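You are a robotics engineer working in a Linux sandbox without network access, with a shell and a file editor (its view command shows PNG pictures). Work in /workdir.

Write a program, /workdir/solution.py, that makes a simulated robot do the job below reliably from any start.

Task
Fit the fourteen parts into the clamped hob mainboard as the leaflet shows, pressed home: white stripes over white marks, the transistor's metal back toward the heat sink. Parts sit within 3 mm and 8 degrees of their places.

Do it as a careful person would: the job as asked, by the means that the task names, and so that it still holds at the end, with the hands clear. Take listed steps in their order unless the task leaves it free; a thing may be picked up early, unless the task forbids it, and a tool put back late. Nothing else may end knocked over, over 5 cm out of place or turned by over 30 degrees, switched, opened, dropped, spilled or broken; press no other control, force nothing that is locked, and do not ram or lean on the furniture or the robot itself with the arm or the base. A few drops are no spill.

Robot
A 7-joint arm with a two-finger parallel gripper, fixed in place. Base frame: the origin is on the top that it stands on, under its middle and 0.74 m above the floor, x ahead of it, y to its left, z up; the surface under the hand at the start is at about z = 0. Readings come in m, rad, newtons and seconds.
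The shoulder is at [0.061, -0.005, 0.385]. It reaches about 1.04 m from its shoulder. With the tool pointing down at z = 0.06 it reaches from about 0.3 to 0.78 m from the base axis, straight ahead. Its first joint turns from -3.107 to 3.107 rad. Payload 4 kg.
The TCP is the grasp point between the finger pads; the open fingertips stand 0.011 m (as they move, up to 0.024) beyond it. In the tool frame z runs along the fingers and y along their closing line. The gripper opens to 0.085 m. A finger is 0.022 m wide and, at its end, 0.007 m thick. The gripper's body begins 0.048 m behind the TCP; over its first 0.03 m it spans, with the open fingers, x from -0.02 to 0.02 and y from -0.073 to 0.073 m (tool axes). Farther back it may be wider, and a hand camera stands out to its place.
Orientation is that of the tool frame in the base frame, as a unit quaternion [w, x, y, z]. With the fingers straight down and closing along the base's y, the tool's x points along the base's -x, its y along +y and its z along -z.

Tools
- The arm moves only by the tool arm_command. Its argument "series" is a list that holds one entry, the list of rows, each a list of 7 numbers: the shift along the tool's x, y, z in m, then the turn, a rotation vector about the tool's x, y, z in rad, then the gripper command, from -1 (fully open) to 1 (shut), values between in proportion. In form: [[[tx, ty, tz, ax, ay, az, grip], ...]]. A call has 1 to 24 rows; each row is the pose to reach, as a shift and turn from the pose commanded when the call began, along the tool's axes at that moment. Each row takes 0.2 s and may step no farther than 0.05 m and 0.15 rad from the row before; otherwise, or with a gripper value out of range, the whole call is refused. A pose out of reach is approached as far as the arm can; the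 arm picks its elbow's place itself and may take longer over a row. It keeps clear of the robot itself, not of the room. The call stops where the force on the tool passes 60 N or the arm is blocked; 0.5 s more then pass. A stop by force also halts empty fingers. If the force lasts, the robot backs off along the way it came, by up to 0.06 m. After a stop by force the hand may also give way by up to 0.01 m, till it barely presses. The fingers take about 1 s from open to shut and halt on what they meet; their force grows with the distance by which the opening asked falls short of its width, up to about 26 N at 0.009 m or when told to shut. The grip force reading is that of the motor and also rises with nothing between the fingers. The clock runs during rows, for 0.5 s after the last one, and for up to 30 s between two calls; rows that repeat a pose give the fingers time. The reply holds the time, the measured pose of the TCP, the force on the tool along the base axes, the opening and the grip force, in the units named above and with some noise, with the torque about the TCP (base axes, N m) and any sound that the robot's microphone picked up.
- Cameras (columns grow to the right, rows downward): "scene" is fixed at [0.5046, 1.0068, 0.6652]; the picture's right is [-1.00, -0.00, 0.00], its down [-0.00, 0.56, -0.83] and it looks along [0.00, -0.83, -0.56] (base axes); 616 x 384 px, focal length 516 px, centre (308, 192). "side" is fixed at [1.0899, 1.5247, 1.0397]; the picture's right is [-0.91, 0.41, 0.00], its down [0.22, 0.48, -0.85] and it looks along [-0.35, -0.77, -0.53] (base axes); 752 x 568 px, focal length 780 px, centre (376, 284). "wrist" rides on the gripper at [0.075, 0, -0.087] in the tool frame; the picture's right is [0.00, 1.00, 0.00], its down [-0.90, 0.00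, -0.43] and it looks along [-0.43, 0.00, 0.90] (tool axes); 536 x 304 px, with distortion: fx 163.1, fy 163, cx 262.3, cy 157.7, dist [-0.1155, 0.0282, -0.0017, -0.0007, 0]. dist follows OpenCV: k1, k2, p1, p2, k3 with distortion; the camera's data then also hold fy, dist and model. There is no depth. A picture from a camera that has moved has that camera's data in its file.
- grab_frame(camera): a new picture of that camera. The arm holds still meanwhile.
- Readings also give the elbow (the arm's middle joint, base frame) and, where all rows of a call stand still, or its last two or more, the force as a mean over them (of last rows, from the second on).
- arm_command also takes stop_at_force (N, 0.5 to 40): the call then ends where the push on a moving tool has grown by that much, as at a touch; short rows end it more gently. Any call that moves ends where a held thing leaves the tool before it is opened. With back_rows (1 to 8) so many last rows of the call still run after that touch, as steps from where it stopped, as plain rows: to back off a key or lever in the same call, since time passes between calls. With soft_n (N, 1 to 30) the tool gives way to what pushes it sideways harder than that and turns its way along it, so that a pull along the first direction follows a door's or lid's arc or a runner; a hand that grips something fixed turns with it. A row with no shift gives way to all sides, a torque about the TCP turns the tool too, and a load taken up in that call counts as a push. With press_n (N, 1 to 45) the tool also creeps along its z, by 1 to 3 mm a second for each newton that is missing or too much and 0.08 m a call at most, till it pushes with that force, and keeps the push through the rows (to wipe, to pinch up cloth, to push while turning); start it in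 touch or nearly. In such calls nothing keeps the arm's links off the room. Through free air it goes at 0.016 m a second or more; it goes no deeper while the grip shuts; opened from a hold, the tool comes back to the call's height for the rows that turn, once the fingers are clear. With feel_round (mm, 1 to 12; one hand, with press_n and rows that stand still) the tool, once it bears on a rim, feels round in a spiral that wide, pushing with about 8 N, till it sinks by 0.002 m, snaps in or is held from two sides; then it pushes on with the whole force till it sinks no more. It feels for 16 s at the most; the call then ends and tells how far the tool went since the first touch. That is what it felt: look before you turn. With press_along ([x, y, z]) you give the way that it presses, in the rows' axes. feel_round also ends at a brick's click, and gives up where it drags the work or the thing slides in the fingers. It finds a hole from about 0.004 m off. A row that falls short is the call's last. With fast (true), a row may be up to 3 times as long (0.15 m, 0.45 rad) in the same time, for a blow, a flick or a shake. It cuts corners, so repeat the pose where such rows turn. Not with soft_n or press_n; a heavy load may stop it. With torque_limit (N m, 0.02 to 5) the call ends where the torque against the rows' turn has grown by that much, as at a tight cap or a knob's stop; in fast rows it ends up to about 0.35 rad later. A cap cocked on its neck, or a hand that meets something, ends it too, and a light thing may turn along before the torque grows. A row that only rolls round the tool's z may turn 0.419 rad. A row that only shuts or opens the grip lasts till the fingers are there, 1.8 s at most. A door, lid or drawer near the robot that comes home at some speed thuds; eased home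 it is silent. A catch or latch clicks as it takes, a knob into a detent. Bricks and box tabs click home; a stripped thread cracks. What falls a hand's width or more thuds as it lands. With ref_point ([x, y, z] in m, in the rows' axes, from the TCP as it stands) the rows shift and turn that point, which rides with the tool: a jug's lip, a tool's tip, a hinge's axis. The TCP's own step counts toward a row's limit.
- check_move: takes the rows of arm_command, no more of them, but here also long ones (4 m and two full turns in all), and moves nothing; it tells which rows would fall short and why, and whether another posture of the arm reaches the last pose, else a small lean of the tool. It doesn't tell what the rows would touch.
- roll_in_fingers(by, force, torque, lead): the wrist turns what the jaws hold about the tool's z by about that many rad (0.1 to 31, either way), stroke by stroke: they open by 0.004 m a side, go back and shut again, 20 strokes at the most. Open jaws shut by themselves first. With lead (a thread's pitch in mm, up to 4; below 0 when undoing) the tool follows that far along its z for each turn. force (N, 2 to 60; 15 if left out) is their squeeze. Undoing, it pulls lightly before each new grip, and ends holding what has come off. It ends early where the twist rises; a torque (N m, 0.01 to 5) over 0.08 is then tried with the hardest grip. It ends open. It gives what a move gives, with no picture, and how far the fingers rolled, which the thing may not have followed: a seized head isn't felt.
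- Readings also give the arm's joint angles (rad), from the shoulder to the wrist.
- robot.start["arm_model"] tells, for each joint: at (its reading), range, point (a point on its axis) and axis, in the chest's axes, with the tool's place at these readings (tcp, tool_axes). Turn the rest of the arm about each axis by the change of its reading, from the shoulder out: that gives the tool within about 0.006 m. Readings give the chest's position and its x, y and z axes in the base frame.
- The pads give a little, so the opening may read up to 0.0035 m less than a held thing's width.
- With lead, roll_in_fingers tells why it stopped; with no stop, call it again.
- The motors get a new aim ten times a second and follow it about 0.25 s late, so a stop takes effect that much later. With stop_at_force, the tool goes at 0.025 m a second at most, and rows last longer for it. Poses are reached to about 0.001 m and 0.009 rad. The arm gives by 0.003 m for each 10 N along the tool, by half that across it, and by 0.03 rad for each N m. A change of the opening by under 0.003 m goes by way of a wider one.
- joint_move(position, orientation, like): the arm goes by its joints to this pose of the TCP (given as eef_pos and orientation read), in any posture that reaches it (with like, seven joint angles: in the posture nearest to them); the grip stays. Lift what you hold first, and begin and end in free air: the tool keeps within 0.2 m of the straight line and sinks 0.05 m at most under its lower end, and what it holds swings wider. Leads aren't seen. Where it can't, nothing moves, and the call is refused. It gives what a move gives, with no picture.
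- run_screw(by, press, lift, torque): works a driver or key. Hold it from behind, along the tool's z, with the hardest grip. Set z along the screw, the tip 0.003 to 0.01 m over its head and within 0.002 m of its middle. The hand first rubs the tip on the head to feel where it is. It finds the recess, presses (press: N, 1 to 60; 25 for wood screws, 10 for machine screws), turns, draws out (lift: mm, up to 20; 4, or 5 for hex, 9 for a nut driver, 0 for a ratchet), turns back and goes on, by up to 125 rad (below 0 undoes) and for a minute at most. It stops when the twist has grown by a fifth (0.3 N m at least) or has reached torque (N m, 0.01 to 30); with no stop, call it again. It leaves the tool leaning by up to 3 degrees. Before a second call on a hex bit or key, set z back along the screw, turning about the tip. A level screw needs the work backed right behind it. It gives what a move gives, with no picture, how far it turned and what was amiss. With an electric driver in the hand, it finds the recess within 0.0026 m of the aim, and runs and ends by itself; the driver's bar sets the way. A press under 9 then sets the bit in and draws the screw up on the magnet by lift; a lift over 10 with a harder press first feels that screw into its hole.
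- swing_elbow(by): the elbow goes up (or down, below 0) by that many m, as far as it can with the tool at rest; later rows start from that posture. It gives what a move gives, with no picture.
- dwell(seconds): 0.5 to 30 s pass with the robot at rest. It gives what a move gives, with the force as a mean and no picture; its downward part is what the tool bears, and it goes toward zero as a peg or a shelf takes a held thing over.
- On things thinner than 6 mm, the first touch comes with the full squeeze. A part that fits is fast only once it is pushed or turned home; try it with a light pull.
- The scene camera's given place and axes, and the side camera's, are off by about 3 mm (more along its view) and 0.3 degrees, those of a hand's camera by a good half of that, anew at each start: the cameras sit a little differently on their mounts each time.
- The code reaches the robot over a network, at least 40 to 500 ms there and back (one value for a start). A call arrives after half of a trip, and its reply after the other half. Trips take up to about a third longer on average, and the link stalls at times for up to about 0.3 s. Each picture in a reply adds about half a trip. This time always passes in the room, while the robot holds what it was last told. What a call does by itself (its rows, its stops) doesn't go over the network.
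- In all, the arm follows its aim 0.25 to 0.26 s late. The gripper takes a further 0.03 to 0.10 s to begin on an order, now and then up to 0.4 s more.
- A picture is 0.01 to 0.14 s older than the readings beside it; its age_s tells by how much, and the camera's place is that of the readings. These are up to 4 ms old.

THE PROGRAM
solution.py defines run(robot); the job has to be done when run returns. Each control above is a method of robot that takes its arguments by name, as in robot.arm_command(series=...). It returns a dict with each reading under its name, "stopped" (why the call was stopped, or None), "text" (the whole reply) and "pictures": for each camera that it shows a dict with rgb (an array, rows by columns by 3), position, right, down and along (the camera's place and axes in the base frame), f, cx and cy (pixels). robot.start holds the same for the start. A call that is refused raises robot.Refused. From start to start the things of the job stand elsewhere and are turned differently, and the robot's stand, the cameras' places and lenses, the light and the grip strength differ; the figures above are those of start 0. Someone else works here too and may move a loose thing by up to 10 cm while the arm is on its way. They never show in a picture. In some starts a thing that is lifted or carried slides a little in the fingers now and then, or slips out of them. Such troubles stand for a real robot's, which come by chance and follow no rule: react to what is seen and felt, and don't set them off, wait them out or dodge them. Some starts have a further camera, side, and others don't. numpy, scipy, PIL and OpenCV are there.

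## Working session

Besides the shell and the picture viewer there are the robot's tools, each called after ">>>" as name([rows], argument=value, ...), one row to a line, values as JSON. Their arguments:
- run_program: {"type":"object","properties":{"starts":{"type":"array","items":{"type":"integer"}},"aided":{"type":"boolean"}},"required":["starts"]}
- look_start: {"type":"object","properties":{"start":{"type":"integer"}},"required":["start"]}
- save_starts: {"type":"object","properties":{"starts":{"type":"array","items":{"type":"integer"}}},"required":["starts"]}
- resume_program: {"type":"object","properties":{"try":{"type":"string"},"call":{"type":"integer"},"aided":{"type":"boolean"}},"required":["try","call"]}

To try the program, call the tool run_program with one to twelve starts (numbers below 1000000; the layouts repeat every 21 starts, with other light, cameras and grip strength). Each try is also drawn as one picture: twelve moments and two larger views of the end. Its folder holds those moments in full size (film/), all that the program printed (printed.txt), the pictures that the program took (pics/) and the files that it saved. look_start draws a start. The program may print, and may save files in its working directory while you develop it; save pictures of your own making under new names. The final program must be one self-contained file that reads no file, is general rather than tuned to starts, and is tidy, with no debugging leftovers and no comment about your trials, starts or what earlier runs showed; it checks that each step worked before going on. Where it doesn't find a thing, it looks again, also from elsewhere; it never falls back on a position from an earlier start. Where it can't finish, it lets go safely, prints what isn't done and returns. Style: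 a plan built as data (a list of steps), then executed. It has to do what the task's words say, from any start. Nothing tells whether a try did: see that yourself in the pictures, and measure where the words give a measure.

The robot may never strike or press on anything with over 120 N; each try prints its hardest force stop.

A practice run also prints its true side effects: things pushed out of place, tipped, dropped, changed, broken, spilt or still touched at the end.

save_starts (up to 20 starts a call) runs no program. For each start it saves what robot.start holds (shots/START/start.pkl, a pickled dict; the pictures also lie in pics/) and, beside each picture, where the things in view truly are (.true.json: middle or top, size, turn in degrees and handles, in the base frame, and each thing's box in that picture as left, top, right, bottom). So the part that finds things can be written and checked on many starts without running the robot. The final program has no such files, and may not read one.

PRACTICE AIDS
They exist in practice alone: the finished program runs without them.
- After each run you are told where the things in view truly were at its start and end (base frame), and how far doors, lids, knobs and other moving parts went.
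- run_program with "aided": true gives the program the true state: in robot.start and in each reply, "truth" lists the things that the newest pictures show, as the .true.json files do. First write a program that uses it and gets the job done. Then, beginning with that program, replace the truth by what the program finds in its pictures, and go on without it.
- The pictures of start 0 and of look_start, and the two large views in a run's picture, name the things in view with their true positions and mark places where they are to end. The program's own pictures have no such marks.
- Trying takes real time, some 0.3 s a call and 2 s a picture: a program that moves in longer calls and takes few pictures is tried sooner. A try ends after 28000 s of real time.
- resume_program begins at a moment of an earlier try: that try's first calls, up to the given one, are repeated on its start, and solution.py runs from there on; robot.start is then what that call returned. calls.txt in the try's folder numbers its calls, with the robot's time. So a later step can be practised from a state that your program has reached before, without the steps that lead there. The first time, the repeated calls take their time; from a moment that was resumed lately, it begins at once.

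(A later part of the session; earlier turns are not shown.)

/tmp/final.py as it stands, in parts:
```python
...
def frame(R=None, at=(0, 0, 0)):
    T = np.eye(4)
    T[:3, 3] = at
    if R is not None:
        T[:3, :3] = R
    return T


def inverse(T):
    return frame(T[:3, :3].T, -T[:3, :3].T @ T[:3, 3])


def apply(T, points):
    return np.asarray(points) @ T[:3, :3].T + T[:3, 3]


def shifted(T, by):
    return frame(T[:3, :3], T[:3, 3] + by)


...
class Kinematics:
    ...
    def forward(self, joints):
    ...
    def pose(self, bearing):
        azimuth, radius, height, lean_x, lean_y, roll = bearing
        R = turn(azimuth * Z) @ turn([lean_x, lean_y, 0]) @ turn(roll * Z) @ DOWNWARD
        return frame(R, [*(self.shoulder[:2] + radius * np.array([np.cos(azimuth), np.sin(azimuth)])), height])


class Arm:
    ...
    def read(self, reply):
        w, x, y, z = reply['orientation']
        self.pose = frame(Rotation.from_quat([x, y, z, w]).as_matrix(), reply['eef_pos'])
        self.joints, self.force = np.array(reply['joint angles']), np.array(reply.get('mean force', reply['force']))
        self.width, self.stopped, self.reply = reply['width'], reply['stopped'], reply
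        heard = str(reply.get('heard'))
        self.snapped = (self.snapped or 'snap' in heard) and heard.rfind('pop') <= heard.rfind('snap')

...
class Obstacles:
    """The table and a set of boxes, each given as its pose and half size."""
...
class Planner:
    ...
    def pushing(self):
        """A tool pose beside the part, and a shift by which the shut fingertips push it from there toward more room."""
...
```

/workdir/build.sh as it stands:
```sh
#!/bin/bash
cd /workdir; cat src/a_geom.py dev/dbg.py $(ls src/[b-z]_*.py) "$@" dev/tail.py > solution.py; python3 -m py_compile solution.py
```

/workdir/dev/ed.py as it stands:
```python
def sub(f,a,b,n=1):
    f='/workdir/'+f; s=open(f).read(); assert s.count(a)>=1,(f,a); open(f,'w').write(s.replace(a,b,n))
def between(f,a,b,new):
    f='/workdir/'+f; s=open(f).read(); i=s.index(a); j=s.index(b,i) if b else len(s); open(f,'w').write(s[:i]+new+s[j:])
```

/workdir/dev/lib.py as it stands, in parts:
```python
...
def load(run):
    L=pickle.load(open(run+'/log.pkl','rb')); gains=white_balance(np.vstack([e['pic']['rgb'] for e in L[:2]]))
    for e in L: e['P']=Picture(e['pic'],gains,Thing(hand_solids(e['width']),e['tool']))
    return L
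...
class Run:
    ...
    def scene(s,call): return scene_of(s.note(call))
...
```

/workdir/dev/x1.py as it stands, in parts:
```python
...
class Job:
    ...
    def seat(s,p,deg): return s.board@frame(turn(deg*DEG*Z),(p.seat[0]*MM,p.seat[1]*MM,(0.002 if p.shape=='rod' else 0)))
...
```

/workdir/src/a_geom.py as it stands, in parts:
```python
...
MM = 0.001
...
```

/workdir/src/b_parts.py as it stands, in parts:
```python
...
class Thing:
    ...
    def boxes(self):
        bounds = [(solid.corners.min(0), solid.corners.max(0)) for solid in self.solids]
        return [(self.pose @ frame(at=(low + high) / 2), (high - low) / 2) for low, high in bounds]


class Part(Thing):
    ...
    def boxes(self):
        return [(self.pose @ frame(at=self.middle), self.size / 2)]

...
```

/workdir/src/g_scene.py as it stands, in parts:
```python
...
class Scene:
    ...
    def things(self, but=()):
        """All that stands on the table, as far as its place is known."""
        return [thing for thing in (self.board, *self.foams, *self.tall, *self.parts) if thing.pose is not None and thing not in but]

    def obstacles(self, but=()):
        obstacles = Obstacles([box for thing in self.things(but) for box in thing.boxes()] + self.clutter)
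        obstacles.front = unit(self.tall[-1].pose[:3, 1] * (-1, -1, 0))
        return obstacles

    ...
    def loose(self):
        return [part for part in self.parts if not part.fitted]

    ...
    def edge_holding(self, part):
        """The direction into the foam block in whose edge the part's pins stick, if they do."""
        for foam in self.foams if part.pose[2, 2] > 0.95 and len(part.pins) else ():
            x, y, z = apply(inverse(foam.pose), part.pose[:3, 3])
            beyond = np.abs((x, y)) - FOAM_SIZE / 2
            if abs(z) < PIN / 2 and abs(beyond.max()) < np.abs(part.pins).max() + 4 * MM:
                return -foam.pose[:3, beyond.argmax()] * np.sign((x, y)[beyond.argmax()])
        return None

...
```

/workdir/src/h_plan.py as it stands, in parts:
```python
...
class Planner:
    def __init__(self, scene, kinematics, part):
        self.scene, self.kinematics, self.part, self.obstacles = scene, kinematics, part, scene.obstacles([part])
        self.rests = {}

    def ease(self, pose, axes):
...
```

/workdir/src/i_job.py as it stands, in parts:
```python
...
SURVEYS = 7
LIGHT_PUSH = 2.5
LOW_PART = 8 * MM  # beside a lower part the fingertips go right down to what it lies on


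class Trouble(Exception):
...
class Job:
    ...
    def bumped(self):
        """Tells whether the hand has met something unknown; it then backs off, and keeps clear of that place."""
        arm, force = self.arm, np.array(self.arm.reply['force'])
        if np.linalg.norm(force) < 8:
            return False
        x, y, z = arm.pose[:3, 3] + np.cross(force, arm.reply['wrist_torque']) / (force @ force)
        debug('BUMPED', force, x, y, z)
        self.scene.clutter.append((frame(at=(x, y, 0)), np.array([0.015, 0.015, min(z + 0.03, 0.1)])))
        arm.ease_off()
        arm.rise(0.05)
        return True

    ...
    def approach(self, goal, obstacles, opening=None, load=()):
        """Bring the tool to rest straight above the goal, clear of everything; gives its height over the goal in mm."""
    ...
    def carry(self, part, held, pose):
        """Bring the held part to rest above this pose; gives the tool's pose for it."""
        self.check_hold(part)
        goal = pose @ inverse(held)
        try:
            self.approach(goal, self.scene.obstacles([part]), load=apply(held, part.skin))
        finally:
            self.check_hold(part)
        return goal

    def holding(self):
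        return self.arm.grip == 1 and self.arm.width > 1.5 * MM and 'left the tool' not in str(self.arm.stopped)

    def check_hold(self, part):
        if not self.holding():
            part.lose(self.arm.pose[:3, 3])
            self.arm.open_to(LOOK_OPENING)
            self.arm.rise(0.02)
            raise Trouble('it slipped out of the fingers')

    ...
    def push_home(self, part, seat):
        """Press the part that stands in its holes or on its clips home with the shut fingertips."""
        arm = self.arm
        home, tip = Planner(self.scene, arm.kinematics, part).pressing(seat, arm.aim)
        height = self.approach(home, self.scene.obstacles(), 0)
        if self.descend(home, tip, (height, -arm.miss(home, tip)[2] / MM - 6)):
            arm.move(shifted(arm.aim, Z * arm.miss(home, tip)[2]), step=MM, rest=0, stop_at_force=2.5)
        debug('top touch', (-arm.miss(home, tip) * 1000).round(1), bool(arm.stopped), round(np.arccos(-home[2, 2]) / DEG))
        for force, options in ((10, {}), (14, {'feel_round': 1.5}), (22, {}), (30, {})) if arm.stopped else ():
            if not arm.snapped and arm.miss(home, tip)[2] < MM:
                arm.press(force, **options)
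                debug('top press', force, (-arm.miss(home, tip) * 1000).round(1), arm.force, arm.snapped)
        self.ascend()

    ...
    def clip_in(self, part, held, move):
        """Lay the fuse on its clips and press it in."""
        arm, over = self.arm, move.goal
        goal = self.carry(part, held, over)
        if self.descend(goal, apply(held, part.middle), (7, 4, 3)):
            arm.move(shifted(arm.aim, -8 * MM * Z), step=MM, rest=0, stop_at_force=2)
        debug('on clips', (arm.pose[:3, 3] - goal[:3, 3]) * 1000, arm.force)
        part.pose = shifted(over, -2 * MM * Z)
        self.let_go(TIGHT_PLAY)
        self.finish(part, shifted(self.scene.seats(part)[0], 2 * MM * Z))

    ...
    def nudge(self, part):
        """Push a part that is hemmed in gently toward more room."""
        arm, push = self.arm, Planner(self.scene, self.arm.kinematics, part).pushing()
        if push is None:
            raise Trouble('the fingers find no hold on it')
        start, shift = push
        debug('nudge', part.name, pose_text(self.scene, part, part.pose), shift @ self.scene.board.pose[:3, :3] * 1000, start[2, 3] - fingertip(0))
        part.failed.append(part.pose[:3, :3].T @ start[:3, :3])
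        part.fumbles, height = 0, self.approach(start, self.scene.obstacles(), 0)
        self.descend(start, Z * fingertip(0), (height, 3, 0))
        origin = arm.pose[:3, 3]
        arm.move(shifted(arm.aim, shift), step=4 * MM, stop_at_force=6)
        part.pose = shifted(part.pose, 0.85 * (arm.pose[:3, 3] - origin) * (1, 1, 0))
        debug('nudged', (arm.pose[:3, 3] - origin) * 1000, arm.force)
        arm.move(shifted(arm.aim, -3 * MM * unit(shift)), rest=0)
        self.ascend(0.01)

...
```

View /workdir/v/a.png

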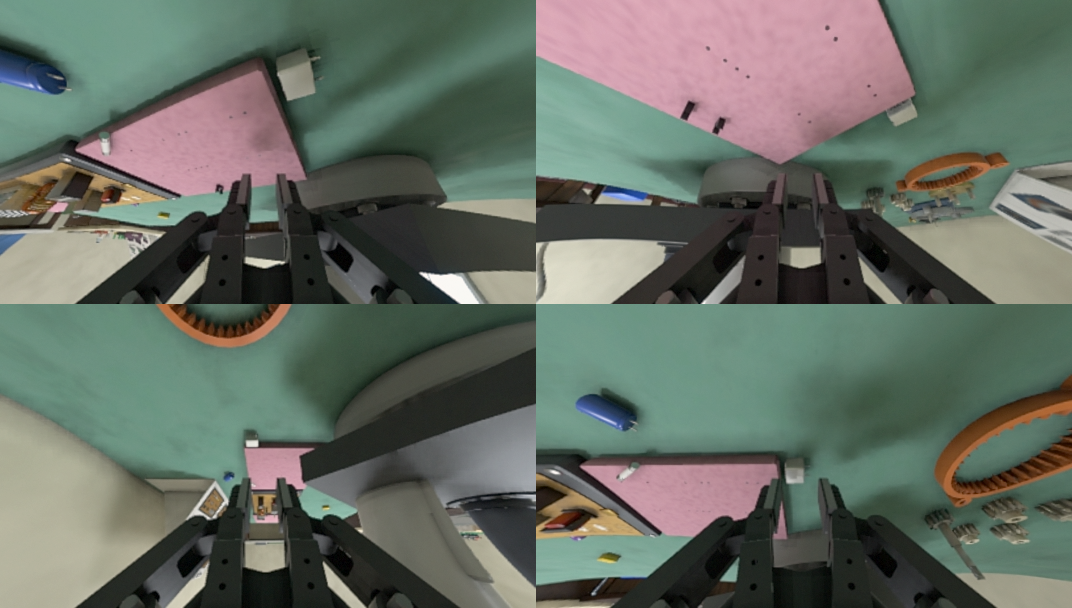

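```bash
cd /workdir && python3 - <<'E'
import pickle,numpy as np,glob
exec(open('/workdir/dev/lib.py').read())
L,N=pickle.load(open('runs/023_start79/log.pkl','rb'))
for c in (520,574):
    n,k,r=L[c-1]
    print(c,np.round(k['series'][0],4)[-1],[l for l in r['text'].split('\n') if 'reach' in l or 'short' in l])
K=Kinematics(pickle.load(open('shots/16/start.pkl','rb')))
print(K.limits.T, K.upper,K.lower,K.hand)
for run in sorted(glob.glob('runs/02[0123]*')):
    L,N=pickle.load(open(run+'/log.pkl','rb'))
    for i,(n,k,r) in enumerate(L):
        if 'out of reach' in r.get('text',''):
            j=np.array(r['joint angles']); T,P,_=K.forward(j)
            print(run[-11:],i+1,j.round(2),'tcp r %.3f z %.3f'%(np.hypot(*(T[:2,3]-K.shoulder[:2])),T[2,3]),'wrist r %.3f len %.3f'%(np.hypot(*(P[5,:2]-K.shoulder[:2])),np.linalg.norm(P[5]-K.shoulder)),[l for l in r['text'].split('\n') if 'reach' in l][0][-90:])
E
```

```text
520 [-0.008  -0.0001  0.0141  0.      0.      0.      0.3647] []
574 [ 0.0019 -0.0002  0.0112  0.      0.      0.      0.2929] []
[[-3.0543 -2.1991 -3.0543  0.0349 -3.0543 -2.042  -3.0543]
 [ 3.0543  2.1991  3.0543  2.5307  3.0543  2.042   3.0543]] 0.42081548647806755 0.3143309359320965 0.30949998260608425
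022_start47 573 [ 0.32  1.25  0.36  0.04 -0.12  1.72 -1.05] tcp r 0.745 z 0.299 wrist r 0.703 len 0.735 an: row 3 (row 3: joint 4 at its end (1 is at the shoulder); short by 0.008 m and 0.0 rad)
022_start47 990 [-1.14  0.62 -0.38  0.25 -0.74  2.04 -2.08] tcp r 0.511 z 0.734 wrist r 0.480 len 0.729 an: row 8 (row 8: joint 6 at its end (1 is at the shoulder); short by 0.005 m and 0.0 rad)
022_start47 991 [-1.16  0.65 -0.61  0.2  -0.54  2.04 -2.13] tcp r 0.511 z 0.739 wrist r 0.479 len 0.731 an: row 1 (row 1: joint 6 at its end (1 is at the shoulder); short by 0.005 m and 0.0 rad)
022_start47 992 [-1.16  0.66 -0.61  0.19 -0.54  2.04 -2.13] tcp r 0.511 z 0.740 wrist r 0.479 len 0.731 an: row 1 (row 1: joint 6 at its end (1 is at the shoulder); short by 0.006 m and 0.0 rad)
022_start47 993 [-1.16  0.67 -0.78  0.17 -0.39  2.04 -2.15] tcp r 0.512 z 0.740 wrist r 0.480 len 0.732 an: row 1 (row 1: joint 6 at its end (1 is at the shoulder); short by 0.005 m and 0.0 rad)
022_start47 1091 [-1.15  0.65 -0.5   0.22 -0.62  2.05 -2.08] tcp r 0.510 z 0.732 wrist r 0.483 len 0.730 an: row 8 (row 8: joint 6 at its end (1 is at the shoulder); short by 0.015 m and 0.0 rad)
022_start47 1092 [-1.16  0.67 -0.78  0.19 -0.38  2.04 -2.12] tcp r 0.510 z 0.734 wrist r 0.482 len 0.731 an: row 1 (row 1: joint 6 at its end (1 is at the shoulder); short by 0.005 m and 0.0 rad)
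022_start47 1093 [-1.15  0.68 -0.77  0.17 -0.38  2.06 -2.12] tcp r 0.509 z 0.735 wrist r 0.481 len 0.732 an: row 1 (row 1: joint 6 at its end (1 is at the shoulder); short by 0.008 m and 0.0 rad)
022_start47 1094 [-1.16  0.69 -0.91  0.16 -0.26  2.05 -2.14] tcp r 0.509 z 0.736 wrist r 0.481 len 0.732 an: row 1 (row 1: joint 6 at its end (1 is at the shoulder); short by 0.005 m and 0.0 rad)
022_start47 1095 [-1.14  0.69 -0.9   0.13 -0.25  2.07 -2.14] tcp r 0.509 z 0.737 wrist r 0.481 len 0.733 an: row 1 (row 1: joint 6 at its end (1 is at the shoulder); short by 0.007 m and 0.0 rad)
022_start47 1096 [-1.14  0.69 -0.9   0.13 -0.25  2.07 -2.15] tcp r 0.509 z 0.737 wrist r 0.481 len 0.733 an: row 1 (row 1: joint 6 at its end (1 is at the shoulder); short by 0.007 m and 0.0 rad)
022_start47 1097 [-1.14  0.69 -0.9   0.13 -0.25  2.07 -2.15] tcp r 0.509 z 0.737 wrist r 0.481 len 0.733 an: row 1 (row 1: joint 6 at its end (1 is at the shoulder); short by 0.007 m and 0.0 rad)
022_start47 1098 [-1.14  0.69 -0.91  0.13 -0.24  2.07 -2.15] tcp r 0.509 z 0.739 wrist r 0.480 len 0.733 an: row 1 (row 1: joint 6 at its end (1 is at the shoulder); short by 0.008 m and 0.0 rad)
022_start47 1099 [-1.14  0.69 -0.92  0.13 -0.24  2.07 -2.15] tcp r 0.509 z 0.739 wrist r 0.480 len 0.733 an: row 1 (row 1: joint 6 at its end (1 is at the shoulder); short by 0.006 m and 0.0 rad)
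022_start47 1100 [-1.14  0.69 -0.92  0.13 -0.24  2.07 -2.15] tcp r 0.509 z 0.740 wrist r 0.479 len 0.733 an: row 1 (row 1: joint 6 at its end (1 is at the shoulder); short by 0.007 m and 0.0 rad)
022_start47 1101 [-1.14  0.69 -0.92  0.12 -0.23  2.07 -2.15] tcp r 0.509 z 0.740 wrist r 0.479 len 0.733 an: row 1 (row 1: joint 6 at its end (1 is at the shoulder); short by 0.007 m and 0.0 rad)
022_start47 1102 [-1.14  0.69 -0.92  0.12 -0.23  2.07 -2.15] tcp r 0.508 z 0.741 wrist r 0.478 len 0.733 an: row 1 (row 1: joint 6 at its end (1 is at the shoulder); short by 0.007 m and 0.0 rad)
022_start47 1103 [-1.14  0.69 -0.93  0.12 -0.23  2.07 -2.15] tcp r 0.508 z 0.742 wrist r 0.477 len 0.733 an: row 1 (row 1: joint 6 at its end (1 is at the shoulder); short by 0.008 m and 0.0 rad)
022_start47 1104 [-1.15  0.71 -1.31  0.13  0.13  2.05 -2.19] tcp r 0.508 z 0.743 wrist r 0.476 len 0.733 an: row 1 (row 1: joint 6 at its end (1 is at the shoulder); short by 0.006 m and 0.0 rad)
022_start47 1105 [-1.13  0.71 -1.31  0.1   0.14  2.07 -2.19] tcp r 0.507 z 0.745 wrist r 0.475 len 0.734 an: row 1 (row 1: joint 6 at its end (1 is at the shoulder); short by 0.006 m and 0.0 rad)
022_start47 1106 [-1.15  0.7  -1.31  0.12  0.13  2.06 -2.19] tcp r 0.506 z 0.748 wrist r 0.472 len 0.733 an: row 1 (row 1: joint 6 at its end (1 is at the shoulder); short by 0.004 m and 0.0 rad)
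022_start47 1107 [-1.14  0.7  -1.31  0.12  0.13  2.05 -2.19] tcp r 0.507 z 0.750 wrist r 0.471 len 0.733 an: row 1 (row 1: joint 6 at its end (1 is at the shoulder); short by 0.005 m and 0.0 rad)
022_start47 1108 [-1.13  0.7  -1.31  0.09  0.13  2.07 -2.2 ] tcp r 0.506 z 0.752 wrist r 0.469 len 0.734 an: row 1 (row 1: joint 6 at its end (1 is at the shoulder); short by 0.004 m and 0.0 rad)
022_start47 1109 [-1.16  0.7  -1.32  0.14  0.12  2.04 -2.19] tcp r 0.506 z 0.753 wrist r 0.469 len 0.733 an: row 1 (row 1: joint 6 at its end (1 is at the shoulder); short by 0.007 m and 0.0 rad)
022_start47 1110 [-1.14  0.7  -1.31  0.11  0.13  2.06 -2.2 ] tcp r 0.505 z 0.754 wrist r 0.468 len 0.734 an: row 1 (row 1: joint 6 at its end (1 is at the shoulder); short by 0.006 m and 0.0 rad)
022_start47 1111 [-1.13  0.7  -1.31  0.08  0.13  2.07 -2.2 ] tcp r 0.504 z 0.756 wrist r 0.467 len 0.734 an: row 1 (row 1: joint 6 at its end (1 is at the shoulder); short by 0.005 m and 0.0 rad)
022_start47 1112 [-1.14  0.69 -1.31  0.09  0.13  2.06 -2.21] tcp r 0.504 z 0.758 wrist r 0.465 len 0.734 an: row 1 (row 1: joint 6 at its end (1 is at the shoulder); short by 0.006 m and 0.0 rad)
022_start47 1113 [-1.12  0.7  -1.31  0.08  0.13  2.07 -2.21] tcp r 0.504 z 0.759 wrist r 0.466 len 0.734 an: row 1 (row 1: joint 6 at its end (1 is at the shoulder); short by 0.007 m and 0.0 rad)
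022_start47 1114 [-1.12  0.69 -1.31  0.08  0.13  2.07 -2.21] tcp r 0.504 z 0.760 wrist r 0.464 len 0.734 an: row 1 (row 1: joint 6 at its end (1 is at the shoulder); short by 0.005 m and 0.0 rad)
022_start47 1115 [-1.17  0.68 -1.33  0.14  0.12  2.03 -2.21] tcp r 0.503 z 0.761 wrist r 0.462 len 0.733 an: row 1 (row 1: joint 6 at its end (1 is at the shoulder); short by 0.006 m and 0.0 rad)
022_start47 1116 [-1.15  0.69 -1.32  0.1   0.12  2.05 -2.21] tcp r 0.502 z 0.762 wrist r 0.462 len 0.734 an: row 1 (row 1: joint 6 at its end (1 is at the shoulder); short by 0.006 m and 0.0 rad)
022_start47 1117 [-1.13  0.69 -1.31  0.08  0.13  2.07 -2.21] tcp r 0.502 z 0.764 wrist r 0.461 len 0.734 an: row 1 (row 1: joint 6 at its end (1 is at the shoulder); short by 0.006 m and 0.0 rad)
022_start47 1118 [-1.13  0.69 -1.31  0.07  0.13  2.07 -2.21] tcp r 0.501 z 0.765 wrist r 0.460 len 0.735 an: row 1 (row 1: joint 6 at its end (1 is at the shoulder); short by 0.006 m and 0.0 rad)
023_start68 571 [-0.47  1.35  1.17  2.01  1.62 -1.79 -3.07] tcp r 0.385 z 0.085 wrist r 0.407 len 0.412  row 22 (row 22: joint 7 at its end (1 is at the shoulder); short by 0.003 m and 0.07 rad)
```

```bash
cd /workdir && python3 - <<'E'
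import pickle,numpy as np,glob
L,N=pickle.load(open('runs/023_start79/log.pkl','rb'))
for c in (520,540,574,589):
    n,k,r=L[c-1]
    print(c,r['stopped'],'|',r['time']-L[c-2][2]['time'],[l[:150] for l in r['text'].split('\n') if l.split(':')[0] not in r])
E
```

```text
520 stopped in row 6: the force on the tool changed by as much as was asked; the commanded pose now lies on the row's line, as far along as the tool got | 1.699999999999818 []
540 stopped in row 6: the force on the tool changed by as much as was asked; the commanded pose now lies on the row's line, as far along as the tool got | 1.7999999999999545 []
574 stopped in row 4: the force on the tool changed by as much as was asked; the commanded pose now lies on the row's line, as far along as the tool got | 1.3999999999998636 []
589 stopped in row 4: the force on the tool changed by as much as was asked; the commanded pose now lies on the row's line, as far along as the tool got | 1.400000000000091 []
```

```bash
cd /workdir && python3 - <<'E'
exec(open('dev/ed.py').read())
f='src/i_job.py'
sub(f,"""        self.scene.clutter.append((frame(at=(x, y, 0)), np.array([0.015, 0.015, min(z + 0.03, 0.1)])))
""","""        if not self.holding():
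            self.scene.clutter.append((frame(at=(x, y, 0)), np.array([0.015, 0.015, min(z + 0.03, 0.1)])))
""")
sub(f,"""        goal = pose @ inverse(held)
        try:
            self.approach(goal, self.scene.obstacles([part]), load=apply(held, part.skin))
""","""        goal, skin = pose @ inverse(held), apply(held, part.skin)
        try:
            self.approach(goal, self.scene.obstacles([part]), load=np.vstack([skin, skin - SLIDE * goal[2, :3]]))
""")
sub(f,"LIGHT_PUSH = 2.5\n","""LIGHT_PUSH = 2.5
SLIDE = 18 * MM  # a held part may have slid this far down in the fingers
STRETCH = 0.0017  # by this share the arm's reach grows when it pushes down
""")
sub(f,"""        for force, options in ((10, {}), (14,""","""        centring = seat[:3, 0] * (seat[:3, 0] @ ((seat - part.pose)[:3, 3] - STRETCH * home[:3, 3]))
        for force, options in ((10, {'shift': centring}), (14,""")
sub(f,"""        part.pose = shifted(over, -2 * MM * Z)
""","""        part.pose = shifted(over, (arm.pose - goal)[:3, 3] * (1, 1, 0) - 2 * MM * Z)
""")
f='src/g_scene.py'
sub(f,"""    def obstacles(self, but=()):
        obstacles = Obstacles([box for thing in self.things(but) for box in thing.boxes()] + self.clutter)
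""","""    def obstacles(self, but=(), berth=0.0):
        \"\"\"What there is to keep clear of, with this wider berth round the foam blocks and the loose parts.\"\"\"
        unsure = self.foams + self.loose()
        obstacles = Obstacles([(pose, half + berth * (thing in unsure) * np.hypot(*pose[:2, :3]))
                               for thing in self.things(but) for pose, half in thing.boxes()] + self.clutter)
""")
sub(f,"if part.pose[2, 2] > 0.95 and len(part.pins) else ():","if part.pose[2, 2] > 0.95 and len(part.pins) and part.size[0] < 0.06 else ():")
sub(f,'''"""The direction into the foam block in whose edge the part's pins stick, if they do."""''','''"""The direction into the foam block in whose edge a small part's pins stick, if they do."""''')
f='src/h_plan.py'
sub(f,"""        self.scene, self.kinematics, self.part, self.obstacles = scene, kinematics, part, scene.obstacles([part])
        self.rests = {}
""","""        self.scene, self.kinematics, self.part, self.rests = scene, kinematics, part, {}
        self.obstacles = scene.obstacles([part], 2.5 * MM * bool(part.fumbles))
""")
E
grep -n "fumbles" src/*.py; python3 dev/fk.py "[5,16,2]" 2>&1 | tail -8
```

```text
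src/b_parts.py:95:        self.missed, self.failed, self.rested, self.fumbles = [], [], [], 0
src/h_plan.py:41:        self.obstacles = scene.obstacles([part], 2.5 * MM * bool(part.fumbles))
src/i_job.py:239:        part.fumbles += 1
src/i_job.py:262:        part.fumbles *= arm.width < 1.5 * MM
src/i_job.py:453:        part.fumbles, height = 0, self.approach(start, self.scene.obstacles(), 0)
src/i_job.py:486:        if part.fumbles > 1 and not scene.in_foam(part):
5 {'j': 0} rectif:P2F ring c:szF1 relay:szF buzzer:sF1L16 purple:sF1L16 blue c:sF2
16 {'j': 0} rectif:P2F ring c:szF fuse:s2F buzzer:sF1L26 purple:F1 blue c:sF1
2 {'j': 0} relay:FL16 yellow:sFL16 buzzer:sF1L16 purple:sF1L16 blue c:szFL16
```

```bash
cd /workdir && python3 - <<'E'
exec(open('dev/ed.py').read())
f='src/i_job.py'
sub(f,"""        arm, push = self.arm, Planner(self.scene, self.arm.kinematics, part).pushing()
""","""        arm, part.fumbles = self.arm, 0
        push = Planner(self.scene, arm.kinematics, part).pushing()
""")
sub(f,"        part.fumbles, height = 0, self.approach(start, self.scene.obstacles(), 0)\n","        height = self.approach(start, self.scene.obstacles(), 0)\n")
E
cp -r src old/src12; rm -rf runs/023*/pics runs/02[012]*/film; df -h /workdir | tail -1; ./build.sh; python3 -c "import solution"
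```

```text
/dev/vda        252G  2.5G   79G   4% /
```

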